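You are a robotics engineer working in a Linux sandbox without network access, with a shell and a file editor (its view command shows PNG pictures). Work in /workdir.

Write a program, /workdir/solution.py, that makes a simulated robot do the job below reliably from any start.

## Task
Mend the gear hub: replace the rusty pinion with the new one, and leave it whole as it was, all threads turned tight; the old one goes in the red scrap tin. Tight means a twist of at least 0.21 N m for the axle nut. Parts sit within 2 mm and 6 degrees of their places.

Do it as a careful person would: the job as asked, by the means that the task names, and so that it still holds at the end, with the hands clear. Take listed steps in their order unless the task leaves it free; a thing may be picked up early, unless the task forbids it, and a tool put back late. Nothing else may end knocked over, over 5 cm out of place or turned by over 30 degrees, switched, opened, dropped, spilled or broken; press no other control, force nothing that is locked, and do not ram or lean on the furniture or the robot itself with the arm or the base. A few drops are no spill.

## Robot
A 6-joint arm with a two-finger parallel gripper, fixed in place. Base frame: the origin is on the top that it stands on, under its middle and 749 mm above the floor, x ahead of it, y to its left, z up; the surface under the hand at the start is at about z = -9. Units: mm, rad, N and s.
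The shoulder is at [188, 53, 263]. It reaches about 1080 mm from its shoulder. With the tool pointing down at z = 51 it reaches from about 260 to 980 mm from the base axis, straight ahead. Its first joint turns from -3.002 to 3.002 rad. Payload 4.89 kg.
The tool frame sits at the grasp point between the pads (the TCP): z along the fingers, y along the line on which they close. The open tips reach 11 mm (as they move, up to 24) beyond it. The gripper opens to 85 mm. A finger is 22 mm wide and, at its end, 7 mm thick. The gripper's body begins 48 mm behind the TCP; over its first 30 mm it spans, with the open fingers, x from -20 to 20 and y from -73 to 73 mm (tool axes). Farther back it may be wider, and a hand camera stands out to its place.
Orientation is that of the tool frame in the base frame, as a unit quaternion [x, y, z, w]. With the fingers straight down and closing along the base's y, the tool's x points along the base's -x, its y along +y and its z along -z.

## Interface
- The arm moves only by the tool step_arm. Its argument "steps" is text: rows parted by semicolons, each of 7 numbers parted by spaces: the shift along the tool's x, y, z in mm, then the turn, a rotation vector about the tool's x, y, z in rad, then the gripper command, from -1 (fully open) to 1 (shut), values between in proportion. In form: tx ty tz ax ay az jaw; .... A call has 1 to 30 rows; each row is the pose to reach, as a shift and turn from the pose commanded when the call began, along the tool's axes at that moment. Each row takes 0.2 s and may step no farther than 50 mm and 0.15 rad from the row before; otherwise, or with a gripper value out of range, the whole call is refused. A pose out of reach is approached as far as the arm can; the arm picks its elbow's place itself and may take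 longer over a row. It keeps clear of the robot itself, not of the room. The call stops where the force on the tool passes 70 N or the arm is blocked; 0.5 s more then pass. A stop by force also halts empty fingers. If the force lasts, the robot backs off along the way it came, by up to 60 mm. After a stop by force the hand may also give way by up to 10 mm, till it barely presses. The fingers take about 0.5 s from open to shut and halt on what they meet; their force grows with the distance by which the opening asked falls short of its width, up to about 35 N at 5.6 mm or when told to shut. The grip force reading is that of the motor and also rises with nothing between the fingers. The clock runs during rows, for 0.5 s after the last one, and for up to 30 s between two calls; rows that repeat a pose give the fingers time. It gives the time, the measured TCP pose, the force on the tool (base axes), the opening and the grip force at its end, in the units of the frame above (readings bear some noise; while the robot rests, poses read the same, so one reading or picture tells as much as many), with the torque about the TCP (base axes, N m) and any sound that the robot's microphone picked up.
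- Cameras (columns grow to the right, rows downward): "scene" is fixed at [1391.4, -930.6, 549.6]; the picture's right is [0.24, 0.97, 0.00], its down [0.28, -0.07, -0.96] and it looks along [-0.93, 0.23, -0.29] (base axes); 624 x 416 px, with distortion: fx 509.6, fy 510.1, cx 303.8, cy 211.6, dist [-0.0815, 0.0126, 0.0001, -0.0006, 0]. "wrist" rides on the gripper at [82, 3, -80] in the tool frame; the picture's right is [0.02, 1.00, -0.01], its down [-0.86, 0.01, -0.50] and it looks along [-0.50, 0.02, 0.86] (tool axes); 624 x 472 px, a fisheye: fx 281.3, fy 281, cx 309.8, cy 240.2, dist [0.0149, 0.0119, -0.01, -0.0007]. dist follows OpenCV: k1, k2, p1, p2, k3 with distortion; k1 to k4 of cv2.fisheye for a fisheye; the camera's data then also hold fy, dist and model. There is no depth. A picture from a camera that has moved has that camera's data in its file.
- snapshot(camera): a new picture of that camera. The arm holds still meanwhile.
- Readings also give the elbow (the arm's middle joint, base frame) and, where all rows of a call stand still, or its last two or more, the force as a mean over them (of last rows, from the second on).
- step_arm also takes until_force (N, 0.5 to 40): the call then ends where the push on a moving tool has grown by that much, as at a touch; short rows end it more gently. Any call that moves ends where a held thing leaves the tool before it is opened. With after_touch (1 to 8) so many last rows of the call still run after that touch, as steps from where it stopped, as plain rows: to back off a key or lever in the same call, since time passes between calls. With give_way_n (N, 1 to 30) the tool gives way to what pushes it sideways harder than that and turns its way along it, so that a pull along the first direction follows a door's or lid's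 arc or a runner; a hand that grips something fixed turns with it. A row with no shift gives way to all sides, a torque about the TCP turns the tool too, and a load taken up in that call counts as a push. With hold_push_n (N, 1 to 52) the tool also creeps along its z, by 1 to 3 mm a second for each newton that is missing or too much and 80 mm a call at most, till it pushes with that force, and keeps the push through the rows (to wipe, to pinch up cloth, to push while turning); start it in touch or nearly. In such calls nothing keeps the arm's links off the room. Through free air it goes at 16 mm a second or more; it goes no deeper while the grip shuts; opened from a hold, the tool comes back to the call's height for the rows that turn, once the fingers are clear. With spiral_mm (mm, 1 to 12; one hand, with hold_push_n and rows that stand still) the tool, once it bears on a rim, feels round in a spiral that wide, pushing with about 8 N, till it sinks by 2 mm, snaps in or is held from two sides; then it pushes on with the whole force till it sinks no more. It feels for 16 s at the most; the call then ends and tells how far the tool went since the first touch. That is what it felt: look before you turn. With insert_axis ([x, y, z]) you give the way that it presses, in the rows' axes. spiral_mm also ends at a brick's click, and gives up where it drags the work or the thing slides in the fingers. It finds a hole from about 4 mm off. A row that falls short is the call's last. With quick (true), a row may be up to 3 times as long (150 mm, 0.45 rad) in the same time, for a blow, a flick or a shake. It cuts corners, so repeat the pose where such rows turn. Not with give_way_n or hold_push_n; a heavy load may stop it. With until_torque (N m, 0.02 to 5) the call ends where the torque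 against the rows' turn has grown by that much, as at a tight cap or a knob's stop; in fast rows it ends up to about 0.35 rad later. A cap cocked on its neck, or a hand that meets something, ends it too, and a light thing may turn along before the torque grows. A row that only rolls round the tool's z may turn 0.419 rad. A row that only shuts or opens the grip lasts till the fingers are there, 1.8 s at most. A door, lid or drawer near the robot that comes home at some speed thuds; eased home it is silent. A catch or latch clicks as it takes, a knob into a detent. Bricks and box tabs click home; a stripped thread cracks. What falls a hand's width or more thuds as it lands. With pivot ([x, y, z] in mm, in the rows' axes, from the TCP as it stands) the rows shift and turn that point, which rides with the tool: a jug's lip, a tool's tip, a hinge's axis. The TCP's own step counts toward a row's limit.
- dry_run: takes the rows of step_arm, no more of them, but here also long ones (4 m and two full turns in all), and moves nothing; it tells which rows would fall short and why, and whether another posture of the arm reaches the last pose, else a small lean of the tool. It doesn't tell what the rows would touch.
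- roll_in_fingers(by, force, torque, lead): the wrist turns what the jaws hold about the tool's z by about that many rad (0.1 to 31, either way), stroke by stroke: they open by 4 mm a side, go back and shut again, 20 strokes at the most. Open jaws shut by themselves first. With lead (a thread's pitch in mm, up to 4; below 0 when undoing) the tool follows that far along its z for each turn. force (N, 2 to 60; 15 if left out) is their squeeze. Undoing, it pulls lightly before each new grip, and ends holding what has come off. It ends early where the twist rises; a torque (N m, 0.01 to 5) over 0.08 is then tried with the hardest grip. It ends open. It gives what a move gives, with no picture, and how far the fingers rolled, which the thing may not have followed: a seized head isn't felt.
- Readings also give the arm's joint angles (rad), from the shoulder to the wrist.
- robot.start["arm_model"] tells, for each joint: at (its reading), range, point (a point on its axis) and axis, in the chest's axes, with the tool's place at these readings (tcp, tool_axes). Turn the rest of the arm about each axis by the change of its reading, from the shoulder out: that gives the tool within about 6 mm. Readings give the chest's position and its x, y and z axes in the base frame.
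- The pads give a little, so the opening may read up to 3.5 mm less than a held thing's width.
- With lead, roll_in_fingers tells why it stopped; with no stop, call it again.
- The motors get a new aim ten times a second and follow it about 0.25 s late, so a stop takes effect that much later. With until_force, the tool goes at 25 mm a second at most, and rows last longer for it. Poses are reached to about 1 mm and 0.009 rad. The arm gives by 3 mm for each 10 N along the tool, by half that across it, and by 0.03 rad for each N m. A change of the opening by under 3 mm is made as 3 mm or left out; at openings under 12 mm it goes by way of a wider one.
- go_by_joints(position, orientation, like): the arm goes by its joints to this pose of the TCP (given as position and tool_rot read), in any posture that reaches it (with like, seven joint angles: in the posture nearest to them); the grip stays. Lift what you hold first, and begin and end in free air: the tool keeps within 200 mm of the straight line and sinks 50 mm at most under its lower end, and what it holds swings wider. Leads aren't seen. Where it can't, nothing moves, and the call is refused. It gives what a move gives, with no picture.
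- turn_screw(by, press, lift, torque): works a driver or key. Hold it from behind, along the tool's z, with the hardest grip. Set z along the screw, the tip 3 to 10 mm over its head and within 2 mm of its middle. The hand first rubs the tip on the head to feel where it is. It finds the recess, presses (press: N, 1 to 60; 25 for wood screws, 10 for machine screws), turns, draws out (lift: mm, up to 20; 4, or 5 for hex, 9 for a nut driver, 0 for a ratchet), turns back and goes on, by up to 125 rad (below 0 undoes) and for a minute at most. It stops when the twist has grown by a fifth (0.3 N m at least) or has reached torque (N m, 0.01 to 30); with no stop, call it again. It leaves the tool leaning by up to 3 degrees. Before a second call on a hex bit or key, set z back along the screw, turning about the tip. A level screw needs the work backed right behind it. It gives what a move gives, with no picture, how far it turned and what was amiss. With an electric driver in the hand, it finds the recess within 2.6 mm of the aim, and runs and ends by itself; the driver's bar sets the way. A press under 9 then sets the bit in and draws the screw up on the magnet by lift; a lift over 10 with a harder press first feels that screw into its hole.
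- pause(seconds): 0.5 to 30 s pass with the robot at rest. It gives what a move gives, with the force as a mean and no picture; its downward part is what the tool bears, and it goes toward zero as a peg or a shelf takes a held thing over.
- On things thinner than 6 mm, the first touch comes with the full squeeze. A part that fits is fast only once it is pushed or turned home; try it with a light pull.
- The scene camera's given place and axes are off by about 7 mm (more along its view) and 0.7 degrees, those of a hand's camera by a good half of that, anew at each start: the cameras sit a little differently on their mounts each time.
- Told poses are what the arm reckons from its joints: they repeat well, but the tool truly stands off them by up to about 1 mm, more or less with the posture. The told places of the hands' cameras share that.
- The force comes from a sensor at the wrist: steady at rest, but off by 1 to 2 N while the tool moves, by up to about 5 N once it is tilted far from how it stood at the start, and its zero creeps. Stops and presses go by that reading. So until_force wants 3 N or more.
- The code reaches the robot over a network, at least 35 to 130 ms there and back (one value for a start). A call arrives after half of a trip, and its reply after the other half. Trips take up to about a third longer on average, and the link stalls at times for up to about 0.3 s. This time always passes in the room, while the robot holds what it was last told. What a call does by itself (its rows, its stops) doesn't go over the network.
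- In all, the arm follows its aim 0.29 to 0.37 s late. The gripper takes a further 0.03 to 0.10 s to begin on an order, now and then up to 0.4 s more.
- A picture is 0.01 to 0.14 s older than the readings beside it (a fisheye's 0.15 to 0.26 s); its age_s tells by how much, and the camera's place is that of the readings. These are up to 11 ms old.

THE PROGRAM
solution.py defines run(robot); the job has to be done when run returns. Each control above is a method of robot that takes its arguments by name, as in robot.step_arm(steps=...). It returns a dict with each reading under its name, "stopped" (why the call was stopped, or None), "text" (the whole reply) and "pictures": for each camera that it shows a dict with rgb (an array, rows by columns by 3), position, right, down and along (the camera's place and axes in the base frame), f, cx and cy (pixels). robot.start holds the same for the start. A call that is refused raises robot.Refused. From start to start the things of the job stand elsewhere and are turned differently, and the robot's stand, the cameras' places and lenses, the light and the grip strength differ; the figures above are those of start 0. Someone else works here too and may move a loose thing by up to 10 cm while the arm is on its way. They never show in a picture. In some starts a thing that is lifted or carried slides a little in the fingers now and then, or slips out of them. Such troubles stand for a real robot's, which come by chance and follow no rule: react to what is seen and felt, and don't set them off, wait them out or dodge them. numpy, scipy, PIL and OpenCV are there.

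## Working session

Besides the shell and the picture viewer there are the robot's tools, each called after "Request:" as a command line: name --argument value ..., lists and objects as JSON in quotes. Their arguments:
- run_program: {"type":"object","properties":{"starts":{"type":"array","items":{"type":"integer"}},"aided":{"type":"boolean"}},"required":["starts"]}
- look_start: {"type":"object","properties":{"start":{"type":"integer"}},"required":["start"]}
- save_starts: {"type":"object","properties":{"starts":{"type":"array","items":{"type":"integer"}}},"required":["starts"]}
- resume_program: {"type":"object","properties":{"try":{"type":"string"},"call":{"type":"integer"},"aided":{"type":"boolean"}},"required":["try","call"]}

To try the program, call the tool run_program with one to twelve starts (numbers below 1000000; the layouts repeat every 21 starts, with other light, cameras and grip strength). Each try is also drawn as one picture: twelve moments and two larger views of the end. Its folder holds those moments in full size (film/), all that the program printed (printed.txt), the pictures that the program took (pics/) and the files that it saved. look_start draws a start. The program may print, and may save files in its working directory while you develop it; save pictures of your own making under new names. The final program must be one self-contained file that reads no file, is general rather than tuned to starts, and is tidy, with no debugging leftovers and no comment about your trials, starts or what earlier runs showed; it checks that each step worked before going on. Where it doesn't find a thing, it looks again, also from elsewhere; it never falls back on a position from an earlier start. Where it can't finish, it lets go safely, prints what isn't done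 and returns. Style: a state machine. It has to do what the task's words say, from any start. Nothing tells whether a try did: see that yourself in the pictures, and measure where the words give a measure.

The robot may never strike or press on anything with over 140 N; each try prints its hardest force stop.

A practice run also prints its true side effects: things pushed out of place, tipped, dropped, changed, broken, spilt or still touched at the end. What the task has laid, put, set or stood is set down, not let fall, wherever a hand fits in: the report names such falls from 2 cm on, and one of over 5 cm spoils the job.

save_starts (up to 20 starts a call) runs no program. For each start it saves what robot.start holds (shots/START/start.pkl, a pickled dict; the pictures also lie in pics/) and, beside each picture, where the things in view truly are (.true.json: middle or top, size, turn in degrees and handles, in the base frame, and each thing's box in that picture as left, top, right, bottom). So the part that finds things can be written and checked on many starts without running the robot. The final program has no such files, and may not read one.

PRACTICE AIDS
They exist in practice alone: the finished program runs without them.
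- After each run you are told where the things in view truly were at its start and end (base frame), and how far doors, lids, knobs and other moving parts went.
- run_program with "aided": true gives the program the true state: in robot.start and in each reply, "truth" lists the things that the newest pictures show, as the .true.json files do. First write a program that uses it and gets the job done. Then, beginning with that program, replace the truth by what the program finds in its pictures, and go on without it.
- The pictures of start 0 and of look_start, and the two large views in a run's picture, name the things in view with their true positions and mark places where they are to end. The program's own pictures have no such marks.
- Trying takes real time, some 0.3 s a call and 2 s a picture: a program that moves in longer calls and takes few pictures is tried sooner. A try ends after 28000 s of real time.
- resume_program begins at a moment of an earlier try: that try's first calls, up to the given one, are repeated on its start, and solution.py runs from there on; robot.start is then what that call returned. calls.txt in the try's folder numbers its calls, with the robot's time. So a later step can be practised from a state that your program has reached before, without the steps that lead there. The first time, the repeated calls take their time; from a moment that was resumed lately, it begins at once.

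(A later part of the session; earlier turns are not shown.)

```bash
cd /workdir/src && cat a_head.py h_job.py
```

```text
"""Mend a gear hub: take it apart, swap the rusty pinion for the new one, and build it up again.

The hub stands upright in a holder. From the top, nut, sprocket, carrier, shell and gear ring come off
and are stood on free places of the table. The rusty pinion goes into the red tin and the new one onto
its seat; then all goes back as it was turned, and the nut is tightened. Everything is found with the
wrist camera, heights are felt with the fingertips. Units are mm, rad, N and N m, in the base frame.
"""
import math
import time
from collections import namedtuple
from contextlib import suppress
from itertools import product, takewhile

import cv2
import numpy as np
from scipy import ndimage
from scipy.optimize import least_squares, minimize
from scipy.spatial import ConvexHull, KDTree
from scipy.spatial.transform import Rotation

UP = np.array([0.0, 0.0, 1.0])


def unit(angle):
    return np.array([math.cos(angle), math.sin(angle), 0.0])


def wrap(angle, period=2 * math.pi):
    return (angle + period / 2) % period - period / 2


def at_height(point, z):
    return np.array([point[0], point[1], z], float)


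def apart(a, b):
    """Distance between two points as seen from above."""
    return math.hypot(a[0] - b[0], a[1] - b[1])


def bearing(vector):
    return math.atan2(vector[1], vector[0])


def tilt_of(axis):
    return math.atan2(math.hypot(axis[0], axis[1]), axis[2])


def tip_length(opening):
    """How far the fingertips reach beyond the TCP at this opening."""
    return math.sqrt(57.5 ** 2 - (opening / 2 - 5.5) ** 2) - 33


PINION_LEAN = 0.19  # keeps the gripper's body off the axle
PITCH, STROKE, TIGHT = 1.0, 5.8, 0.34
CARRY = 68  # the height over the table that clears all loose parts
SURE = 0.36

# How a part sits in the hand: its middle in the tool's frame, the lean of the tool at which it is
# upright, its turn less the tool's heading, and the width held if this isn't the grip for fitting it.
Hold = namedtuple("Hold", "middle lean turn odd_width")


class Job:
    """The state machine: each state is a method that returns the next one."""

    def __init__(self, robot):
        self.robot = robot
        self.arm = Arm(robot)
        self.pilot = Pilot(self.arm)
        self.posts = self.pilot.world.posts
        self.hub = self.scale = self.grey = self.bare = self.holder = None
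        self.nut_top = self.seat_angle = self.hold = None
        self.survey, self.stack, self.plan, self.trays = [], [], [], {}
        self.setbacks = 0

    def run(self):
        state = self.find_hub
        while state:
            dev_state(self, state)  #DEV
            self.pilot.unrest = 20 * max(0, self.setbacks - 3)
            try:
                state = state()
            except (Trouble, ValueError, self.robot.Refused) as trouble:
                print(f"{state.__name__}: {trouble}")
                self.setbacks += 1
                state = self.search if isinstance(trouble, Slipped) else self.back_off
            if self.setbacks > 14:
                self.setbacks, state = 0, self.give_up

    @property
    def part(self):
        return self.plan[0][0]

    @property
    def goal(self):
        return self.plan[0][1]

    def step_done(self):
        self.plan.pop(0)
        self.setbacks = 0
        return self.locate if self.plan else self.leave

    # States: getting to know the place

    def find_hub(self):
        arm, pilot = self.arm, self.pilot
        arm.open(85)
        pictures = pilot.look_round(arm.aim.p, [360] * 3)
        self.nut_top = find_nut(pictures, arm.pose.p, 750)
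        if self.nut_top is None:
            scene = Picture(self.robot.snapshot(camera="scene")["pictures"]["scene"])
            self.nut_top = find_nut([scene], COLUMN, 950)
        if self.nut_top is None:
            pilot.travel(with_roll(at_height(COLUMN + 420 * unit(self.setbacks % 3 - 1), 380), -UP, 0, 1))
            raise Trouble("the hub isn't in sight")
        return self.look_over_table

    def look_over_table(self):
        self.survey = self.pilot.look_round(self.nut_top, [350, 400] * 4)
        self.nut_top = find_nut(self.survey, self.nut_top, 200)
        if self.nut_top is None or apart(self.nut_top, self.arm.pose.p) > 45:
            raise Trouble("the hub isn't under the hand")
        self.grey = np.median(mosaic(self.survey, level_grid(at_height(self.nut_top, 0), 220, 10)), axis=(0, 1))
        return self.measure_hub

    def measure_hub(self):
        """Calibrate the camera on the nut's top, and feel how high the nut and the axle are."""
        arm = self.arm
        arm.open(60)
        close = self.pilot.look_round(self.nut_top, [self.nut_top[2] + 58] * 3)
        arm.shift(-75 * arm.aim.R[:, 0])
        found = calibrate(self.survey + close + [arm.picture()], NUT.rims[0], self.nut_top)
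        if found is None:
            raise Trouble("the views of the nut don't agree")
        arm.mount, top, self.scale = found
        arm.open(0)
        arm.shift(top + 50 * UP - arm.aim.p)
        axle = self.feel(top + 7.5 * UP, 13)
        arm.open(14)
        nut = self.feel(at_height(top, axle - 7), 5)
        arm.mount[2] += top[2] - nut
        self.hub = at_height(top, axle - AXLE_TOP * self.scale)
        self.nut_top = at_height(top, nut)
        print('hub', self.hub, 'scale', self.scale, 'nut', nut, 'mount', arm.mount)  #DEV
        self.rise()
        return self.make_plan

    def make_plan(self):
        survey = [picture.correct(self.arm.mount) for picture in self.survey]
        self.bare = bare_table(survey, self.hub)
        self.holder = holder_outline(survey, self.hub + HOLDER_TOP * UP, self.grey)
        self.pilot.world.table = self.hub[2]
        self.pilot.world.rim = table_rim(self.bare[0][self.bare[1] > 0])
        self.pilot.world.fixed = obstacles(survey, self.hub)
        self.move_hub(self.hub)
        for colour in TRAY_WALLS:
            if not self.see_tray(survey, colour, self.hub, 600):
                self.seek_tray(colour)
        self.stack = [Part(name, kind, self.scale) for name, kind in
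                      (("nut", NUT), ("sprocket", SPROCKET), ("carrier", CARRIER), ("shell", SHELL), ("gear ring", RING))]
        self.stack[0].rest = self.nut_top[2] - self.hub[2] - self.stack[0].size.height
        old, new = Part("rusty pinion", PINION, self.scale), Part("new pinion", PINION, self.scale, on_hub=False)
        new.foot = self.tray_floor("green")
        self.reserve(new.foot, 125)
        self.plan = ([(part, "table") for part in self.stack] + [(old, "tin")]
                     + [(part, "hub") for part in [new] + self.stack[::-1]])
        return self.locate

    # States: taking a part

    def locate(self):
        """Look at where the part is to go, and then at the part."""
        part = self.part
        self.arm.open(part.gape())
        if self.goal == "tin":
            self.see_tin()
        if part.on_hub or self.goal == "hub":
            self.see_hub()
        if part.on_hub:
            part.foot, part.axis = self.seat(part.rest), UP
        else:
            self.see_loose()
        return self.grasp

    def grasp(self):
        arm, part = self.arm, self.part
        self.posts.pop(part.name, None)
        try:
            goal = self.pilot.approach(self.grasps(), ["hub"] if apart(part.foot, self.hub) < 130 else [])
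        except NoRoom:
            if part.on_hub:
                raise
            return self.drag
        arm.open(part.gape(goal.width))
        back = (arm.aim.p - goal.p) / np.linalg.norm(arm.aim.p - goal.p)
        ready = shifted(goal, back * (24 if goal.width else part.size.height - part.size.tips + 6))
        touched = arm.probe(ready.p - arm.aim.p, 5, 8)
        if not touched:
            arm.settle(ready)
            touched = arm.probe(goal.p - ready.p, 2, 5)
        if touched:
            early = (arm.pose.p - goal.p) @ back
            if early > 4:
                raise Trouble(f"the fingers met something on their way to the {part.name}")
            goal = shifted(goal, back * (early + 1.5))
        arm.settle(goal)
        arm.shut(goal.width or part.size.width)
        self.take_hold(goal.width)
        return self.unscrew if part.on_hub and part.kind is NUT else self.lift

    def unscrew(self):
        arm, part = self.arm, self.part
        for _ in range(14):
            self.regrip_nut(STROKE / 2)
            arm.go(self.stroke(-STROKE))
            gripped, unloaded = arm.pose.p[2], arm.lift
            part.rest = min(self.held_foot()[2] - self.hub[2], part.size.seat + 7)
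            arm.shift(2.5 * UP, 1.3)
            if arm.pose.p[2] - gripped > 1.4 and unloaded - arm.lift < 3:
                return self.lift
            arm.shift(-2.5 * UP)
        raise Trouble("the nut doesn't come off")

    def lift(self):
        arm, part = self.arm, self.part
        if part.on_hub:
            if arm.probe(6 * UP, 1.5, 12) or arm.probe(self.headway() * UP, 5, 20):
                arm.probe((part.foot[2] - self.held_foot()[2]) * UP, 2, 8)
                self.let_go()
                raise Trouble(f"the {part.name} sticks on the hub")
        elif apart(part.foot, self.hub) > part.size.radius + 60:
            arm.probe(self.pilot.way_out([up * UP + (up - CARRY - 3) * arm.aim.R[:, 2] for up in (46, 23, 0)]), 5, 20)
        elif part.foot[2] < self.hub[2] + 25:
            arm.probe(3 * UP + 30 * self.outward(part.foot), 3, 15)
            arm.probe(CARRY * UP, 5, 20)
        else:
            self.rise()
        part.on_hub = False
        return self.park if self.hold.odd_width else {"table": self.park, "tin": self.scrap, "hub": self.fit}[self.goal]

    # States: putting it down

    def park(self):
        """Put the part on a free piece of the table, as upright as the grip allows."""
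        part, hold = self.part, self.hold
        leans = {np.clip(hold.lean, -most, most) for most in (1.27, 1.18, 1.06, 0.9, 0.8, 0.65)}
        pose = self.pilot.approach(self.placings(self.see_free_spot(), HEADINGS, leans))
        if abs(self.set_down(pose)) > 2.5 or hold.odd_width:
            return self.check_upright
        self.posts[part.name] = part.post
        return self.step_done() if self.goal == "table" else self.locate

    def check_upright(self):
        self.adopt(self.study(self.part.foot))
        self.setbacks += 1
        if self.part.axis is not UP:
            return self.grasp
        self.posts[self.part.name] = self.part.post
        return self.step_done() if self.goal == "table" else self.locate

    def scrap(self):
        floor = self.tray_floor("red")
        pose = self.pilot.approach(self.placings(floor, HEADINGS, [self.hold.lean, -0.2, -0.5]))
        if self.share(self.arm.picture(), floor, 25, "red") < 0.8:
            raise Trouble("the tin isn't under the hand")
        self.set_down(pose)
        self.see_tin()
        if apart(floor, self.tray_floor("red")) > 30:
            raise Trouble("the tin isn't where the rusty pinion was put")
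        self.posts[self.part.name] = self.part.post
        return self.step_done()

    def fit(self):
        arm, part = self.arm, self.part
        goal = self.pilot.approach(self.fittings(), ["hub"])
        arm.picture()  #DEV
        ready = shifted(goal, (part.size.mouth + 4 - part.rest) * UP)
        if not arm.probe(ready.p - arm.aim.p, 5, 6):
            arm.settle(ready)
        for attempt in range(5):
            if not arm.probe((goal.p[2] - 7 - arm.pose.p[2]) * UP, 1.5, 8 if attempt else 4.5):
                break
            slide = 6.5 if attempt > 1 and part.kind is not NUT else 0  # how far it may have sunk in the fingers
            if arm.pose.p[2] - goal.p[2] < 3 + slide:
                return self.tighten if part.kind is NUT else self.check_seat
            if attempt % 2:
                arm.follow([arm.aim] * 2, hold_push_n=8, spiral_mm=3.5, insert_axis=list(-arm.aim.R[2]))
        raise Trouble(f"the {part.name} doesn't go on")

    def check_seat(self):
        arm, part = self.arm, self.part
        self.let_go()
        part.on_hub = True
        if part.kind is PINION:
            self.rise()
            seated = self.on_seat() and abs(wrap(part.turn - part.home, part.period)) < math.radians(4 + self.setbacks / 2)
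        else:
            ledge = self.seat(part.size.seat + part.size.ledge)
            seated = self.feel(at_height(arm.aim.p, ledge[2]), 4) < ledge[2] + 1.6
            self.rise()
        if not seated:
            raise Trouble(f"the {part.name} doesn't sit right")
        return self.step_done()

    def tighten(self):
        arm, part = self.arm, self.part
        part.on_hub = True
        for _ in range(16):
            part.rest = max(self.held_foot()[2] - self.hub[2], part.size.seat)
            idle = self.regrip_nut(-STROKE / 2)
            arm.shift(-1.2 * UP)
            if arm.follow(self.stroke(STROKE), until_torque=0.1):
                while arm.twist - idle < TIGHT and arm.roll < STROKE / 2:
                    arm.go(self.stroke(0.07))
            if arm.twist - idle >= TIGHT:
                return self.check_nut
        raise Trouble("the nut doesn't get tight")

    def check_nut(self):
        part = self.part
        self.let_go()
        self.rise()
        self.arm.open(14)
        part.rest = self.feel(self.seat(part.size.seat + part.size.height), 8) - self.hub[2] - part.size.height
        self.rise()
        if part.rest > part.size.seat + 1.8:
            raise Trouble("the nut is tight, but not down")
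        return self.step_done()

    def leave(self):
        self.arm.shift(60 * UP)
        print("The hub is mended: new pinion in, nut tight, the rusty pinion in the tin.")

    # States: after trouble

    def back_off(self):
        if self.hold and self.part.on_hub:
            self.let_go()
        if self.plan and not self.hold:
            self.arm.open(self.part.gape(max(self.arm.width - 5, self.part.size.width)))
        with suppress(NoRoom):
            self.rise()
        if self.hold:
            return self.park
        if not self.plan:
            return self.leave if self.stack else self.find_hub
        return self.locate if self.setbacks % 2 and self.part.axis is UP or self.part.foot is None else self.search

    def search(self):
        """Find a part that has slipped or isn't as expected: on its seat, near it or wherever the table has changed."""
        part = self.part
        self.let_go()
        self.rise()
        self.posts.pop(part.name, None)
        if apart(part.foot, self.seat(0)) < 15:
            part.on_hub = self.on_seat()
            if part.on_hub and (self.setbacks < 4 or part.kind is PINION):
                return self.locate
        lies = [self.study(part.foot, 0.1 * (self.setbacks > 3))]
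        for place in self.changes() + [self.hub] if lies[0].score < 0.45 else []:
            lies.append(self.study(place))
            if lies[-1].score > 0.45:
                break
        self.adopt(max(lies, key=by_score))
        return self.locate if part.axis is UP and not part.on_hub else self.grasp
< truncated lines 367-545 >
...       return spot
            self.reserve(spot, 10)
        raise Trouble("things have been put on the free places")

    def changes(self):
        """Survey the table again; give the places where something unknown has come or gone."""
        self.arm.open(85)
        pictures = [self.pilot.picture_from(picture.hand) for picture in self.survey]
        for colour in TRAY_WALLS:
            self.see_tray(pictures, colour, self.hub, 600)
        return changed_places(self.survey, pictures, self.hub, self.posts.values())

    def study(self, place, doubt=0.0):
        """The likeliest lie of the present part near this place, from four sides."""
        part, fitted = self.part, self.fitted_posts()
        taken = [foot + height / 2 * UP for foot, radius, height in fitted + list(self.posts.values())
                 if radius > 0.5 * part.size.radius]
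        lie = Lie(0, place, np.eye(3))
        self.arm.open(85)
        for _ in range(2):
            at_hub = apart(place, self.hub) < 45
            floors = {part.rest} | {foot[2] + height - self.hub[2] for foot, _, height in fitted} if at_hub else {2}
            floors |= {HOLDER_TOP} if apart(place, self.hub) < 160 else set()
            place = at_height(place, self.hub[2] + (70 if at_hub else 15))
            self.posts["unknown"] = (place, 60, 65 if at_hub else 45)
            try:
                pictures = list(self.pilot.views(place, [150 + part.size.radius + 30 * at_hub] * 4, 0.42))
            except NoRoom:
                break
            finally:
                del self.posts["unknown"]
            lie = find_lie(pictures, part.shape, place, 50 if at_hub else 20 + part.size.radius,
                           self.hub[2] + np.array([*floors]), taken)
            dev_lie(self, place, lie)  #DEV
            lie = lie._replace(score=lie.score + self.likelihood(pictures, lie) - 0.1 * at_hub - doubt)
            if apart(lie.middle, place) < 25 or lie.score < 0.1:
                break
            place = lie.middle
        return lie

    def likelihood(self, pictures, lie):
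        """What speaks for or against this lie besides its edges: its height, its stance and a pinion's colour."""
        def looks(colour, times):
            return sum(self.share(picture, lie.middle, 4, colour) > 0.5 for picture in pictures) >= times

        part = self.part
        if lie.middle[2] - part.shape.depth(tilt_of(lie.R[:, 2])) < self.hub[2] - 12:
            return -0.9
        if part.kind is not PINION:
            return -0.3 * (part.kind is SPROCKET and abs(lie.R[2, 2]) < 0.45)
        if looks("rust", 2) != (self.goal == "tin"):
            return -0.9
        return 0.4 if self.goal == "tin" else -0.15 if any(looks(c, 3) for c in ("blue", "green", "red")) else 0.15

    def adopt(self, lie):
        """Take this as the way the present part lies."""
        part = self.part
        if lie.score < 0.2:
            raise Trouble(f"the {part.name} isn't in sight")
        axis = lie.R[:, 2] * (-1 if len(part.kind.tiers) == 1 and lie.R[2, 2] < 0 else 1)
        part.on_hub = apart(lie.middle, self.seat(0)) < 5 and axis[2] > 0.98
        part.axis = UP if axis[2] > 0.993 or part.on_hub else -UP if axis[2] < -0.998 else axis
        part.foot = lie.middle - part.shape.depth(tilt_of(part.axis)) * UP

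    def fitted_posts(self):
        """The tiers of all that is on the hub but the present part, as posts."""
        posts = [(self.hub, rim.radius * self.scale, rim.height * self.scale) for rim in BARE_PLATE]
        for part in self.stack:
            if part.on_hub and part is not self.part:
                middle = self.hub + (part.rest + part.size.height / 2) * UP
                posts += [(middle + bottom * UP, radius + 1, top - bottom) for bottom, top, radius in part.shape.tiers]
        size = Size(*self.scale * np.array(PINION.size))
        if self.part.kind is not PINION:
            return posts + [(self.hub + size.seat * UP, 3 * size.radius, size.height)]
        seats = [SEAT_CIRCLE * self.scale * unit(self.seat_angle + side * 2 * math.pi / 3) for side in (1, -1)]
        return posts + [(self.hub + seat + size.seat * UP, size.radius, size.height) for seat in seats]

    def relief(self):
        relief = Relief(at_height(self.part.foot, self.hub[2]))
        relief.add(self.holder + self.hub[:2], HOLDER_TOP * self.scale)
        relief.add_post(self.hub, 9, AXLE_TOP * self.scale)
        for post in self.fitted_posts() + [post for name, post in self.posts.items() if name != "hub"]:
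            relief.add_post(*post)
        for colour, corners in self.trays.items():
            relief.add(corners, TRAY_FLOOR)
            relief.add(corners + 0.07 * (corners.mean(0) - corners), TRAY_WALLS[colour], 9)
        return relief

    # Choosing poses

    def reserve(self, place, radius):
        """Keep parts from being stood down around this place."""
        grid, free = self.bare
        np.minimum(free, np.linalg.norm((grid - place)[..., :2], axis=-1) - radius, out=free)

    def free_spot(self):
        """A bare place near the hand, with room for the arm above it and for the part to topple."""
        grid, free = (a[::6, ::6] for a in self.bare)
        girth = self.part.size.radius
        spare = free - girth - 12
        for foot, radius, _ in self.posts.values():
            spare = np.minimum(spare, np.linalg.norm((grid - foot)[..., :2], axis=-1) - radius - girth - 37)
        wanted = 8 + 0.8 * girth * (abs(self.hold.lean) > 1.1)
        ways = [np.linalg.norm((grid - end)[..., :2], axis=-1) for end in (self.hub, self.arm.pose.p)]
        costs = np.mean(ways, axis=0) - np.minimum(free, girth + 35) + 30 * (wanted - spare).clip(0)
        costs += 5 * self.pilot.whim(costs.shape)
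        for least, spot in product((28, 5), grid[spare > 0][np.argsort(costs[spare > 0])]):
            rooms = [self.pilot.room([Pose(spot + z * UP, facing(h), self.arm.pose.flip) for z in (28, 100, 180)])
                     for h in HEADINGS[::2]]
            if np.median(rooms) > least:
                return spot
        raise Trouble("no free place on the table")

    def grasps(self):
        """The ways to take the present part, as options for the pilot."""
        part, relief = self.part, self.relief()
        headings, ways = HEADINGS, [(0, heading, 0) for heading in HEADINGS]
        goal_lean, goal_flips = PINION_LEAN, FLIPS
        with suppress(NoRoom):
            goal_lean, goal_flips = self.arrival()
        if part.axis is not UP:
            headings, ways = HEADINGS + bearing(part.axis), []
        elif part.kind is PINION and part.on_hub:
            ways = self.ways_to_seat(HEADINGS + self.seat_angle, [PINION_LEAN, -PINION_LEAN])
        elif part.kind is PINION:
            headings = HEADINGS + self.seat_angle + part.turn - part.home
            ways = product([0], headings, [goal_lean])
        finer = np.r_[headings, headings + math.pi / 12]
        grasps = [] if part.on_hub else [*odd_grasps(part, finer, relief), *face_grasps(part, finer, relief)]
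        hand = hand_points(part.size.width, part.gape())
        for penalty, heading, lean in ways:
            R, tips = facing(heading, lean), part.foot + part.size.tips * UP - 6 * lean * unit(heading)
            if part.on_hub or relief.clearance(tips + hand @ R.T) > 0.5:
                grasps.append((penalty, tips, R, None))
        for (penalty, tips, R, width), flip in product(grasps, FLIPS):
            goal = Pose(tips - tip_length(width or part.size.width) * R[:, 2], R, flip, width)
            hover = shifted(goal, (self.clear_height() - tips[2]) * UP if part.on_hub else -CARRY * R[:, 2])
            if self.goal == "hub" and part.kind not in (NUT, PINION):
                roll = joints_of(Pose(self.hub + 120 * UP, facing(heading_of(R) + part.home - part.turn), flip))[5]
                penalty += 40 * (abs(roll) > 2.7) + 6 * abs(roll - joints_of(goal)[5]) if width is None else 60
            yield penalty + 400 * (flip not in goal_flips and not width), [hover, goal]

    def ways_to_seat(self, headings, leans):
        """Of these, (penalty, heading, lean) that tip the gripper away from the axle at the pinion's seat."""
        ways = [(abs(wrap(heading - self.seat_angle + math.pi * (lean < 0))), heading, lean)
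                for heading, lean in product(headings, leans)]
        return [(60 * askew + 25 * (lean < 0), heading, lean) for askew, heading, lean in ways if askew < 0.28]

    def arrival(self):
        """The lean with which the present part best reaches its goal, and the flips that allow it."""
        part = self.part
        place, ways = self.seat(part.size.seat), product([0], HEADINGS, [0])
        if self.goal == "tin":
            place, ways = self.tray_floor("red"), product([0], HEADINGS, [-PINION_LEAN])
        elif part.kind is PINION:
            ways = self.ways_to_seat(HEADINGS + self.seat_angle, [PINION_LEAN, -PINION_LEAN])
        place = place + (part.size.tips + tip_length(part.size.width)) * UP
        ends = self.pilot.ranked([(penalty, [Pose(place, facing(heading, lean), flip)])
                                  for (penalty, heading, lean), flip in product(ways, FLIPS)], ["hub"])
        lean = lean_of(ends[0][0].R)
        return lean, {end.flip for end, in ends if abs(lean_of(end.R) - lean) < 0.01}

    def placings(self, foot, headings, leans):
        """The ways to put the held part down on this place."""
        for heading, lean, flip in product(headings, leans, FLIPS):
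            R, tilt = facing(heading, lean), lean - self.hold.lean
            goal = Pose(foot + self.part.shape.depth(tilt) * UP - R @ self.hold.middle, R, flip)
            yield 200 * abs(tilt) + 80 * tilt ** 2, [shifted(goal, CARRY * UP), goal]

    def fittings(self):
        """The ways to bring the held part on its seat, turned as it was."""
        part, hold = self.part, self.hold
        home = part.home - hold.turn
        if part.kind is PINION:
            ways = self.ways_to_seat(HEADINGS + home, [hold.lean])
        elif part.kind is NUT:
            ways = product([0], HEADINGS, [hold.lean])
        else:
            ways = [(150 * (turn > 0), home + turn, hold.lean) for turn in HEADINGS[::2]]
        seat = self.seat(part.rest)
        for penalty, heading, lean in ways:
            for _, (_, goal) in self.placings(seat, [heading], [lean]):
                yield penalty, [shifted(goal, (self.clear_height() - seat[2]) * UP), goal]

    # Handling

    def clear_height(self):
        return self.hub[2] + AXLE_TOP * self.scale + 14

    def held_foot(self):
        """The point under the held part's middle, as low as the part reaches."""
        pose = self.arm.pose
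        return pose.p + pose.R @ self.hold.middle - self.part.shape.depth(lean_of(pose.R) - self.hold.lean) * UP

    def headway(self):
        """How far the hand has to rise to be clear of the table's things, or near the hub of its axle."""
        pose = self.arm.pose
        lowest = self.held_foot() if self.hold else pose.p + 24 * pose.R[:, 2]
        if self.hub is None:
            return 170 - lowest[2]
        return (self.clear_height() if apart(lowest, self.hub) < 100 else self.hub[2] + CARRY) - lowest[2]

    def rise(self):
        arm = self.arm
        if not self.hold and abs(lean_of(arm.pose.R)) > 0.25 and self.headway() > 1:
            arm.probe(-(70 if abs(lean_of(arm.pose.R)) > 1.1 else 35) * arm.aim.R[:, 2], 5, 20)
        away = unit(bearing(arm.pose.p - COLUMN))
        slopes = (0,) if self.hub is None or apart(arm.pose.p, self.hub) < 100 else (0, 0.5, 1, 2)
        ways = [self.headway() * (UP + slope * away) for slope in slopes]
        if self.headway() > 1 and arm.probe(self.pilot.way_out(ways), 5, 20) and self.hold:
            self.part.on_hub = apart(self.held_foot(), self.seat(0)) < 10
            self.let_go()
            raise Trouble(f"the {self.part.name} is caught")

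    def feel(self, point, doubt):
        """The height of the face near this point, found with the fingertips."""
        arm = self.arm
        above = arm.aim._replace(p=point + (doubt + tip_length(arm.opening)) * UP)
        if not arm.probe(above.p - arm.aim.p, 4, 5):
            arm.settle(above)
            if not arm.probe(-(2 * doubt + 2) * UP):
                raise Trouble("the fingers feel nothing where a face should be")
        height = arm.pose.p[2] - tip_length(arm.opening)
        print('felt', round(height - point[2], 2))  #DEV
        arm.shift(4 * UP)
        return height

    def take_hold(self, odd_width=None):
        part, pose = self.part, self.arm.pose
        heading, middle = heading_of(pose.R), pose.R.T @ (part.middle - pose.p)
        middle[1] *= abs(middle[1]) > 5
        self.hold = Hold(middle, wrap(lean_of(pose.R) - part.tilt(heading)), part.turn - heading, odd_width)
        self.pilot.load = middle + part.shape.smooth[0][::2] @ facing(0, self.hold.lean)

    def let_go(self):
        part, hold = self.part, self.hold
        if hold:
            part.foot, part.turn = self.held_foot(), hold.turn + heading_of(self.arm.pose.R)
            self.hold, self.pilot.load = None, []
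            self.arm.open(part.gape(hold.odd_width))

    def set_down(self, goal):
        """Lower the part until it bears, and leave it there; tell how much higher than expected that was."""
        arm = self.arm
        if not arm.probe(goal.p + 12 * UP - arm.aim.p, 5, 6) and not arm.probe(-20 * UP, 1.2):
            raise Trouble("nothing takes the part's weight")
        higher = arm.pose.p[2] - goal.p[2]
        if higher > (28 if self.hold.odd_width else 15):
            self.reserve(self.held_foot(), 30)
            raise Trouble("something is in the way")
        print('down', round(higher, 2))  #DEV
        self.let_go()
        self.part.foot[2] -= higher
        self.rise()
        return higher

    def stroke(self, angle):
        """Poses that turn the nut by this angle, above 0 down its thread."""
        shares = np.linspace(0, 1, math.ceil(abs(angle) / 0.41) + 1)[1:]
        return [shifted(rolled(self.arm.aim, angle * t), -UP * PITCH * angle * t / (2 * math.pi)) for t in shares]

    def regrip_nut(self, roll):
        """Let the nut go and take it again with the last joint at roll; give the twist read with open fingers."""
        arm, part = self.arm, self.part
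        self.let_go()
        part.foot = self.seat(part.rest)
        goal = with_roll(part.foot + (part.size.tips + tip_length(part.size.width)) * UP, -UP, roll, arm.pose.flip)
        back = roll - joints_of(arm.aim)[5]
        arm.go([rolled(goal, -back)])
        arm.go([rolled(arm.aim, angle) for angle in np.linspace(0, back, math.ceil(abs(back) / 0.41) + 1)[1:]])
        arm.settle(goal)
        idle = arm.twist
        arm.shut(part.size.width)
        self.take_hold()
        return idle


def run(robot):
    Job(robot).run()
```

Request:
run_program --starts '[117,118,119,120,121,122,123,124,132,137,127,129]' --aided true

```text
start 117: the program ran to its end; ended at 775 s after 449 calls; force stops 0; side effects: none; picture: runs/026_start117/film.png
truly, at the start (base frame, mm): hub holder middle [434.0, 30.0, 62.0], turned -135.0 degrees; new pinion middle [219.0, -216.0, 12.0], turned 14.0 degrees; hub shell middle [434.0, 30.0, 58.0], turned -135.0 degrees; sprocket middle [434.0, 30.0, 99.0], turned -135.0 degrees; axle nut middle [434.0, 30.0, 113.0], turned 26.0 degrees; hub scrap top [537.0, -185.0, 4.0], turned -81.0 degrees; orange half middle [608.0, -608.0, 183.0], turned -112.0 degrees; orange dish middle [617.0, -647.0, 167.0], turned -77.0 degrees; orange half middle [626.0, -686.0, 183.0], turned -42.0 degrees; reamer middle [318.0, -746.0, 327.0], turned to 0.0 degrees (shut 0.0, open 360.0); citrus press middle [323.0, -745.0, 283.0], turned 103.0 degrees; leaflet middle [729.0, -310.0, 128.0], turned -169.0 degrees; drinking glass middle [579.0, -820.0, 213.0], turned -77.0 degrees; red scrap tin middle [537.0, -185.0, 14.0], turned -81.0 degrees
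truly, at the end (base frame, mm): hub holder middle [434.0, 30.0, 62.0], turned -135.0 degrees; hub shell middle [434.0, 31.0, 58.0], turned -135.0 degrees; sprocket middle [434.0, 31.0, 99.0], turned -135.0 degrees; axle nut middle [434.0, 30.0, 111.0], turned -62.0 degrees; rusty pinion middle [537.0, -185.0, 12.0], turned -150.0 degrees; hub scrap top [537.0, -185.0, 4.0], turned -81.0 degrees; red scrap tin middle [537.0, -185.0, 14.0], turned -81.0 degrees; green spares dish middle [228.0, -188.0, 6.0], turned 179.0 degrees
truly, parts that move: reamer turns from 0 (shut) to 360 (open) degrees: 0 at the start, 0 to 0 on the way, 0 at the end
left [] clock 774.7

start 118: the program ran to its end; ended at 884 s after 507 calls; force stops 0; side effects: none; picture: runs/026_start118/film.png
truly, at the start (base frame, mm): hub holder middle [214.0, -454.0, 58.0], turned 132.0 degrees; new pinion middle [-5.0, -346.0, 8.0], turned 85.0 degrees; hub shell middle [214.0, -454.0, 53.0], turned 132.0 degrees; sprocket middle [214.0, -454.0, 94.0], turned 132.0 degrees; axle nut middle [214.0, -454.0, 106.0], turned 79.0 degrees; hub scrap top [309.0, -652.0, 0.0], turned 129.0 degrees; red scrap tin middle [309.0, -652.0, 11.0], turned 129.0 degrees; green spares dish middle [15.0, -353.0, 2.0], turned 135.0 degrees; leaflet middle [213.0, -826.0, 128.0], turned 139.0 degrees
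truly, at the end (base frame, mm): hub holder middle [214.0, -454.0, 58.0], turned 132.0 degrees; hub shell middle [214.0, -453.0, 53.0], turned 135.0 degrees; sprocket middle [214.0, -455.0, 94.0], turned 133.0 degrees; axle nut middle [214.0, -454.0, 105.0], turned 66.0 degrees; rusty pinion middle [309.0, -652.0, 8.0], turned -180.0 degrees; hub scrap top [309.0, -652.0, 0.0], turned 129.0 degrees; red scrap tin middle [309.0, -652.0, 11.0], turned 129.0 degrees; green spares dish middle [15.0, -353.0, 2.0], turned 135.0 degrees; leaflet middle [213.0, -826.0, 128.0], turned 139.0 degrees
left [] clock 884.3

start 119: the program ran to its end; ended at 827 s after 469 calls; force stops 0; side effects: none; picture: runs/026_start119/film.png
truly, at the start (base frame, mm): hub holder middle [305.0, 492.0, 58.0], turned 46.0 degrees; new pinion middle [427.0, 634.0, 9.0], turned 130.0 degrees; hub shell middle [305.0, 492.0, 54.0], turned 46.0 degrees; sprocket middle [305.0, 492.0, 94.0], turned 46.0 degrees; axle nut middle [305.0, 492.0, 105.0], turned 46.0 degrees; hub scrap top [125.0, 369.0, 1.0], turned 23.0 degrees; red scrap tin middle [125.0, 369.0, 12.0], turned 23.0 degrees
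truly, at the end (base frame, mm): hub holder middle [305.0, 492.0, 58.0], turned 46.0 degrees; hub shell middle [305.0, 493.0, 54.0], turned 44.0 degrees; sprocket middle [305.0, 493.0, 94.0], turned 45.0 degrees; axle nut middle [305.0, 492.0, 105.0], turned -163.0 degrees; rusty pinion middle [125.0, 369.0, 9.0], turned 60.0 degrees; hub scrap top [125.0, 369.0, 1.0], turned 23.0 degrees; green spares dish middle [431.0, 656.0, 3.0], turned 43.0 degrees; red scrap tin middle [125.0, 369.0, 12.0], turned 23.0 degrees
left [] clock 827.0

start 120: the program ran to its end; ended at 775 s after 443 calls; force stops 0; side effects: none; picture: runs/026_start120/film.png
truly, at the start (base frame, mm): hub holder middle [261.0, -362.0, 61.0], turned 174.0 degrees; new pinion middle [89.0, -260.0, 11.0], turned 75.0 degrees; hub shell middle [261.0, -362.0, 57.0], turned 174.0 degrees; sprocket carrier middle [261.0, -362.0, 90.0], turned 174.0 degrees; sprocket middle [261.0, -362.0, 98.0], turned 174.0 degrees; axle nut middle [261.0, -362.0, 110.0], turned -59.0 degrees; hub scrap top [500.0, -285.0, 3.0], turned 170.0 degrees; leaflet middle [589.0, -495.0, 123.0], turned 172.0 degrees; red scrap tin middle [500.0, -285.0, 13.0], turned 170.0 degrees
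truly, at the end (base frame, mm): hub holder middle [261.0, -362.0, 61.0], turned 174.0 degrees; hub shell middle [261.0, -362.0, 57.0], turned 173.0 degrees; sprocket carrier middle [261.0, -362.0, 90.0], turned 173.0 degrees; sprocket middle [261.0, -362.0, 98.0], turned 174.0 degrees; axle nut middle [261.0, -362.0, 109.0], turned 143.0 degrees; rusty pinion middle [500.0, -285.0, 11.0], turned -161.0 degrees; hub scrap top [500.0, -285.0, 3.0], turned 170.0 degrees; green spares dish middle [101.0, -255.0, 5.0], turned -168.0 degrees; red scrap tin middle [500.0, -285.0, 13.0], turned 170.0 degrees; leaflet middle [589.0, -495.0, 123.0], turned 172.0 degrees; orange half middle [277.0, -751.0, 180.0], turned -115.0 degrees; orange dish middle [284.0, -789.0, 167.0], turned -80.0 degrees
truly, parts that move: reamer turns from 0 (shut) to 360 (open) degrees: -0 at the start, -0 to -0 on the way, -0 at the end
left [] clock 774.6

start 121: the program ran to its end; ended at 18 s after 15 calls; force stops 1, the hardest at 70 N; side effects: juicer is still touched; picture: runs/026_start121/film.png
truly, at the start (base frame, mm): hub holder middle [255.0, -504.0, 57.0], turned 138.0 degrees; new pinion middle [38.0, -416.0, 8.0], turned 40.0 degrees; hub shell middle [255.0, -504.0, 53.0], turned 138.0 degrees; sprocket middle [255.0, -504.0, 92.0], turned 138.0 degrees; axle nut middle [255.0, -504.0, 104.0], turned 138.0 degrees; hub scrap top [325.0, -654.0, 0.0], turned 124.0 degrees; reamer middle [-387.0, -730.0, 333.0], turned to -0.0 degrees (shut 0.0, open 360.0); press arm middle [-415.0, -702.0, 557.0], turned to 74.7 degrees (shut 0.0, open 75.0); citrus press middle [-383.0, -734.0, 286.0], turned 44.0 degrees; orange half middle [-118.0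, -908.0, 179.0], turned -171.0 degrees; orange half middle [-172.0, -961.0, 179.0], turned -101.0 degrees; orange dish middle [-145.0, -934.0, 165.0], turned -136.0 degrees; drinking glass middle [-312.0, -993.0, 212.0], turned -136.0 degrees; timer start button middle [-211.0, -1090.0, 180.0], slid to -0.0 (shut 0.0, open 3.0)
truly, at the end (base frame, mm): hub holder middle [255.0, -504.0, 57.0], turned 138.0 degrees; new pinion middle [38.0, -416.0, 8.0], turned 40.0 degrees; hub shell middle [255.0, -504.0, 53.0], turned 138.0 degrees; sprocket middle [255.0, -504.0, 92.0], turned 138.0 degrees; axle nut middle [255.0, -504.0, 104.0], turned 138.0 degrees; hub scrap top [325.0, -654.0, 0.0], turned 124.0 degrees; reamer middle [-387.0, -730.0, 333.0], turned to -0.0 degrees (shut 0.0, open 360.0); citrus press middle [-383.0, -734.0, 286.0], turned 44.0 degrees; orange half middle [-118.0, -908.0, 179.0], turned -171.0 degrees; orange half middle [-172.0, -961.0, 179.0], turned -101.0 degrees; orange dish middle [-145.0, -934.0, 165.0], turned -136.0 degrees; drinking glass middle [-312.0, -993.0, 212.0], turned -136.0 degrees; timer start button middle [-211.0, -1090.0, 180.0], slid to -0.0 (shut 0.0, open 3.0); kitchen timer middle [-246.0, -1089.0, 167.0], turned 34.0 degrees; ten second button middle [-234.0, -1106.0, 180.0], slid to -0.0 (shut 0.0, open 3.0); minute button middle [-257.0, -1122.0, 180.0], slid to -0.0 (shut 0.0, open 3.0)
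truly, parts that move: reamer turns from 0 (shut) to 360 (open) degrees: -0 at the start, -0 to -0 on the way, -0 at the end; press arm turns from 0 (shut) to 75 (open) degrees: 74.7 at the start, 74.7 to 74.7 on the way, 74.7 at the end; timer start button slides from 0 (shut) to 3 (open) mm: -0 at the start, -0 to -0 on the way, -0 at the end; ten second button slides from 0 (shut) to 3 (open) mm: -0 at the start, -0 to -0 on the way, -0 at the end; minute button slides from 0 (shut) to 3 (open) mm: -0 at the start, -0 to -0 on the way, -0 at the end
left [] clock 17.9

start 122: the program ran to its end; ended at 819 s after 470 calls; force stops 0; side effects: none; picture: runs/026_start122/film.png
truly, at the start (base frame, mm): hub holder middle [220.0, 402.0, 53.0], turned -118.0 degrees; new pinion middle [254.0, 170.0, 4.0], turned 54.0 degrees; hub shell middle [220.0, 402.0, 49.0], turned -118.0 degrees; sprocket middle [220.0, 402.0, 89.0], turned -118.0 degrees; axle nut middle [220.0, 402.0, 101.0], turned -118.0 degrees; hub scrap top [318.0, 599.0, -4.0], turned -110.0 degrees; red scrap tin middle [318.0, 599.0, 6.0], turned -110.0 degrees
truly, at the end (base frame, mm): hub holder middle [220.0, 402.0, 53.0], turned -118.0 degrees; hub shell middle [220.0, 402.0, 49.0], turned -118.0 degrees; sprocket middle [220.0, 402.0, 89.0], turned -118.0 degrees; axle nut middle [220.0, 402.0, 101.0], turned -151.0 degrees; rusty pinion middle [317.0, 599.0, 4.0], turned -120.0 degrees; hub scrap top [318.0, 599.0, -4.0], turned -110.0 degrees; green spares dish middle [250.0, 195.0, -2.0], turned -94.0 degrees; red scrap tin middle [318.0, 599.0, 6.0], turned -110.0 degrees
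left [] clock 819.0

start 123: the program ran to its end; ended at 760 s after 459 calls; force stops 0; side effects: none; picture: runs/026_start123/film.png
truly, at the start (base frame, mm): hub holder middle [144.0, 466.0, 57.0], turned -93.0 degrees; new pinion middle [202.0, 225.0, 4.0], turned -163.0 degrees; hub shell middle [144.0, 466.0, 53.0], turned -93.0 degrees; sprocket carrier middle [144.0, 466.0, 87.0], turned -93.0 degrees; sprocket middle [144.0, 466.0, 96.0], turned -93.0 degrees; axle nut middle [144.0, 466.0, 109.0], turned -93.0 degrees; hub scrap top [157.0, 689.0, -5.0], turned -86.0 degrees
truly, at the end (base frame, mm): hub holder middle [144.0, 466.0, 57.0], turned -93.0 degrees; hub shell middle [144.0, 467.0, 53.0], turned -94.0 degrees; sprocket carrier middle [144.0, 467.0, 87.0], turned -93.0 degrees; sprocket middle [143.0, 467.0, 96.0], turned -94.0 degrees; axle nut middle [144.0, 466.0, 109.0], turned -31.0 degrees; rusty pinion middle [157.0, 691.0, 3.0], turned -90.0 degrees; hub scrap top [157.0, 689.0, -5.0], turned -86.0 degrees; red scrap tin middle [157.0, 689.0, 5.0], turned -86.0 degrees; green spares dish middle [200.0, 238.0, -3.0], turned -92.0 degrees; leaflet middle [403.0, 779.0, 119.0], turned -101.0 degrees
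truly, parts that move: reamer turns from 0 (shut) to 360 (open) degrees: -0 at the start, -0 to -0 on the way, -0 at the end
left [] clock 760.3

start 124: the program ran to its end; ended at 921 s after 497 calls; force stops 0; side effects: none; picture: runs/026_start124/film.png
truly, at the start (base frame, mm): hub holder middle [341.0, -58.0, 61.0], turned -153.0 degrees; new pinion middle [150.0, -230.0, 7.0], turned 174.0 degrees; hub shell middle [341.0, -58.0, 56.0], turned -153.0 degrees; sprocket middle [341.0, -58.0, 100.0], turned -153.0 degrees; axle nut middle [341.0, -58.0, 112.0], turned -153.0 degrees; hub scrap top [527.0, -103.0, -1.0], turned -171.0 degrees; red scrap tin middle [527.0, -103.0, 9.0], turned -171.0 degrees
truly, at the end (base frame, mm): hub holder middle [341.0, -58.0, 61.0], turned -153.0 degrees; hub shell middle [341.0, -59.0, 56.0], turned -153.0 degrees; sprocket middle [341.0, -59.0, 100.0], turned -153.0 degrees; axle nut middle [341.0, -58.0, 112.0], turned 48.0 degrees; rusty pinion middle [526.0, -103.0, 7.0], turned -150.0 degrees; hub scrap top [527.0, -103.0, -1.0], turned -171.0 degrees; red scrap tin middle [527.0, -103.0, 9.0], turned -171.0 degrees; green spares dish middle [170.0, -219.0, 0.0], turned 172.0 degrees
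truly, parts that move: reamer turns from 0 (shut) to 360 (open) degrees: 0 at the start, 0 to 0 on the way, 0 at the end
left [] clock 921.0

start 132: the program ran to its end; ended at 903 s after 519 calls; force stops 0; side effects: none; picture: runs/026_start132/film.png
truly, at the start (base frame, mm): hub holder middle [262.0, -226.0, 63.0], turned 169.0 degrees; new pinion middle [52.0, -269.0, 11.0], turned -99.0 degrees; hub shell middle [262.0, -226.0, 58.0], turned 169.0 degrees; sprocket carrier middle [262.0, -226.0, 92.0], turned 169.0 degrees; sprocket middle [262.0, -226.0, 100.0], turned 169.0 degrees; axle nut middle [262.0, -226.0, 112.0], turned 169.0 degrees; hub scrap top [475.0, -173.0, 3.0], turned 175.0 degrees; red scrap tin middle [475.0, -173.0, 14.0], turned 175.0 degrees
truly, at the end (base frame, mm): hub holder middle [262.0, -226.0, 63.0], turned 169.0 degrees; hub shell middle [261.0, -225.0, 58.0], turned 165.0 degrees; sprocket middle [262.0, -226.0, 100.0], turned 169.0 degrees; axle nut middle [262.0, -226.0, 112.0], turned 100.0 degrees; rusty pinion middle [476.0, -174.0, 11.0], turned -150.0 degrees; hub scrap top [475.0, -173.0, 3.0], turned 175.0 degrees; green spares dish middle [63.0, -252.0, 5.0], turned -147.0 degrees; red scrap tin middle [475.0, -173.0, 14.0], turned 175.0 degrees; leaflet middle [614.0, -415.0, 132.0], turned -179.0 degrees
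truly, parts that move: reamer turns from 0 (shut) to 360 (open) degrees: -0 at the start, -0 to -0 on the way, -0 at the end
left [] clock 903.2

start 137: the program ran to its end; ended at 812 s after 485 calls; force stops 0; side effects: none; picture: runs/026_start137/film.png
truly, at the start (base frame, mm): hub holder middle [349.0, -170.0, 53.0], turned -163.0 degrees; new pinion middle [48.0, -224.0, 4.0], turned -4.0 degrees; hub shell middle [349.0, -170.0, 49.0], turned -163.0 degrees; sprocket carrier middle [349.0, -170.0, 80.0], turned -163.0 degrees; sprocket middle [349.0, -170.0, 88.0], turned -163.0 degrees; axle nut middle [349.0, -170.0, 100.0], turned -163.0 degrees; hub scrap top [506.0, -91.0, -4.0], turned -173.0 degrees; leaflet middle [676.0, -303.0, 119.0], turned -169.0 degrees; red scrap tin middle [506.0, -91.0, 7.0], turned -173.0 degrees
truly, at the end (base frame, mm): hub holder middle [349.0, -170.0, 53.0], turned -163.0 degrees; hub shell middle [349.0, -170.0, 49.0], turned -164.0 degrees; sprocket carrier middle [349.0, -171.0, 80.0], turned -164.0 degrees; sprocket middle [349.0, -170.0, 88.0], turned -164.0 degrees; axle nut middle [349.0, -170.0, 100.0], turned -78.0 degrees; rusty pinion middle [508.0, -92.0, 4.0], turned -150.0 degrees; hub scrap top [506.0, -91.0, -4.0], turned -173.0 degrees; red scrap tin middle [506.0, -91.0, 7.0], turned -173.0 degrees; green spares dish middle [69.0, -213.0, -2.0], turned -118.0 degrees; leaflet middle [676.0, -303.0, 119.0], turned -169.0 degrees
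truly, parts that move: reamer turns from 0 (shut) to 360 (open) degrees: -0 at the start, -0 to -0 on the way, -0 at the end
left [] clock 811.7

start 127: the program ran to its end; ended at 879 s after 501 calls; force stops 0; side effects: none; picture: runs/026_start127/film.png
truly, at the start (base frame, mm): hub holder middle [322.0, -155.0, 57.0], turned -138.0 degrees; new pinion middle [84.0, -243.0, 9.0], turned -60.0 degrees; hub shell middle [322.0, -155.0, 53.0], turned -138.0 degrees; sprocket middle [322.0, -155.0, 93.0], turned -138.0 degrees; axle nut middle [322.0, -155.0, 105.0], turned 20.0 degrees; hub scrap top [541.0, -159.0, 1.0], turned -174.0 degrees; red scrap tin middle [541.0, -159.0, 11.0], turned -174.0 degrees
truly, at the end (base frame, mm): hub holder middle [322.0, -154.0, 57.0], turned -138.0 degrees; hub shell middle [322.0, -154.0, 53.0], turned -135.0 degrees; sprocket middle [321.0, -153.0, 93.0], turned -138.0 degrees; axle nut middle [322.0, -154.0, 104.0], turned 134.0 degrees; rusty pinion middle [541.0, -159.0, 9.0], turned -89.0 degrees; hub scrap top [541.0, -159.0, 1.0], turned -174.0 degrees; red scrap tin middle [541.0, -159.0, 11.0], turned -174.0 degrees; green spares dish middle [96.0, -242.0, 3.0], turned 166.0 degrees
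truly, parts that move: reamer turns from 0 (shut) to 360 (open) degrees: -0 at the start, -0 to -0 on the way, -0 at the end
left [] clock 879.1

start 129: the program ran to its end; ended at 1004 s after 536 calls; force stops 0; side effects: none; picture: runs/026_start129/film.png
truly, at the start (base frame, mm): hub holder middle [371.0, -13.0, 61.0], turned -104.0 degrees; new pinion middle [184.0, -93.0, 9.0], turned 41.0 degrees; hub shell middle [371.0, -13.0, 56.0], turned -104.0 degrees; sprocket middle [371.0, -13.0, 99.0], turned -104.0 degrees; axle nut middle [371.0, -13.0, 112.0], turned -14.0 degrees; hub scrap top [275.0, 211.0, 0.0], turned -92.0 degrees; red scrap tin middle [275.0, 211.0, 11.0], turned -92.0 degrees
truly, at the end (base frame, mm): hub holder middle [371.0, -13.0, 61.0], turned -104.0 degrees; hub shell middle [372.0, -12.0, 56.0], turned -104.0 degrees; sprocket middle [371.0, -12.0, 99.0], turned -105.0 degrees; axle nut middle [371.0, -13.0, 111.0], turned 127.0 degrees; rusty pinion middle [277.0, 212.0, 9.0], turned -60.0 degrees; hub scrap top [275.0, 211.0, 0.0], turned -92.0 degrees; green spares dish middle [176.0, -107.0, 2.0], turned -122.0 degrees; red scrap tin middle [275.0, 211.0, 11.0], turned -92.0 degrees; leaflet middle [702.0, 97.0, 126.0], turned -150.0 degrees; orange half middle [703.0, -267.0, 179.0], turned -77.0 degrees
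truly, parts that move: reamer turns from 0 (shut) to 360 (open) degrees: -0 at the start, -0 to -0 on the way, -0 at the end; timer start button slides from 0 (shut) to 3 (open) mm: -0 at the start, -0 to -0 on the way, -0 at the end
left [] clock 1003.6
```

```bash
cd /workdir/runs/026_start121; cat printed.txt; cat log.txt | head -50; cat calls.txt | cut -c1-250; ls pics film
```

```text
left [] clock 17.9
== find_hub
    . 1 n4  p[-228.2 -740.9  414.7] e[0. 0. 0.] r0 h180 F[0.2, 0.3, 1.0] T0.0 w85.2 q6 -2.10  SHORT out of reach, approached as far as the arm can: row 2 (row 2: the arm would meet the robot's body; short by 7.0 mm and 0.0 rad)
joints allow a turn about the tool's z of: [5.061, -0.873]
chest positio
find_hub: a pose is out of reach
== back_off
== find_hub
    . 2 n2  p[-228.3 -741.   414.5] e[0. 0. 0.] r0 h179 F[-0.1, -0.1, 0.7] T0.0 w85.2 q6 -2.10  SHORT out of reach, approached as far as the arm can: row 1 (row 1: the arm would meet the robot's body; short by 27.0 mm and 0.0 rad)
joints allow a turn about the tool's z of: [5.061, -0.873]
chest positi
find_hub: a pose is out of reach
== back_off
== find_hub
    . 3 n2  p[-228.3 -741.   414.5] e[0. 0. 0.] r0 h179 F[0.1, 0.1, 0.8] T0.01 w85.2 q6 -2.10  SHORT out of reach, approached as far as the arm can: row 1 (row 1: the arm would meet the robot's body; short by 27.0 mm and 0.0 rad)
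joints allow a turn about the tool's z of: [5.061, -0.873]
chest positi
find_hub: a pose is out of reach
== back_off
== find_hub
    . 4 n2  p[-228.3 -741.   414.6] e[0. 0. 0.] r0 h179 F[0.1, 0.3, 0.9] T0.01 w85.2 q6 -2.10  SHORT out of reach, approached as far as the arm can: row 1 (row 1: the arm would meet the robot's body; short by 27.0 mm and 0.0 rad)
joints allow a turn about the tool's z of: [5.061, -0.873]
chest positi
find_hub: a pose is out of reach
== back_off
== find_hub
    . 5 n2  p[-228.3 -741.   414.6] e[0. 0. 0.] r0 h179 F[-0.1, 0.0, 0.8] T0.0 w85.2 q6 -2.10  SHORT out of reach, approached as far as the arm can: row 1 (row 1: the arm would meet the robot's body; short by 27.0 mm and 0.0 rad)
joints allow a turn about the tool's z of: [5.061, -0.873]
chest positi
find_hub: a pose is out of reach
== back_off
== find_hub
    . 6 n2  p[-228.3 -741.   414.5] e[0. 0. 0.] r0 h179 F[0.1, 0.0, 0.8] T0.0 w85.2 q6 -2.10  SHORT out of reach, approached as far as the arm can: row 1 (row 1: the arm would meet the robot's body; short by 27.0 mm and 0.0 rad)
joints allow a turn about the tool's z of: [5.061, -0.873]
chest positi
find_hub: a pose is out of reach
== back_off
== find_hub
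    . 7 n2  p[-228.3 -741.   414.5] e[0. 0. 0.] r0 h179 F[0.1, 0.2, 0.7] T0.0 w85.2 q6 -2.10  SHORT out of reach, approached as far as the arm can: row 1 (row 1: the arm would meet the robot's body; short by 27.0 mm and 0.0 rad)
joints allow a turn about the tool's z of: [5.061, -0.873]
chest positi
find_hub: a pose is out of reach
== back_off
== find_hub
    . 9 n3  p[-228.3 -741.   414.5] e[0. 0. 0.] r0 h179 F[-0.1, 0.1, 0.6] T0.01 w85.2 q6 -2.10  SHORT out of reach, approached as far as the arm can: row 2 (row 2: the arm would meet the robot's body; short by 27.0 mm and 0.0 rad)
joints allow a turn about the tool's z of: [5.061, -0.873]
chest positi
find_hub: a pose is out of reach
== back_off
== find_hub
    . 10 n3  p[-228.3 -741.   414.5] e[0. 0. 0.] r0 h179 F[0.1, 0.1, 0.6] T0.0 w85.2 q6 -2.10  SHORT out of reach, approached as far as the arm can: row 2 (row 2: the arm would meet the robot's body; short by 27.0 mm and 0.0 rad)
1 1.3 s step_arm
2 2.3 s step_arm
3 3.3 s step_arm
4 4.3 s step_arm
5 5.3 s step_arm
6 6.3 s step_arm
7 7.4 s step_arm
8 8.6 s step_arm
9 9.8 s step_arm
10 11.1 s step_arm
11 12.3 s step_arm
12 13.5 s step_arm
13 14.7 s step_arm
14 15.7 s step_arm
15 17.9 s step_arm
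film:
00_0s.png
01_0s.png
02_5s.png
03_5s.png
04_5s.png
05_11s.png
06_11s.png
07_18s.png
08_18s.png
09_18s.png
10_18s.png
11_18s.png

pics:
000_scene.json
000_scene.png
000_wrist.json
000_wrist.png
```

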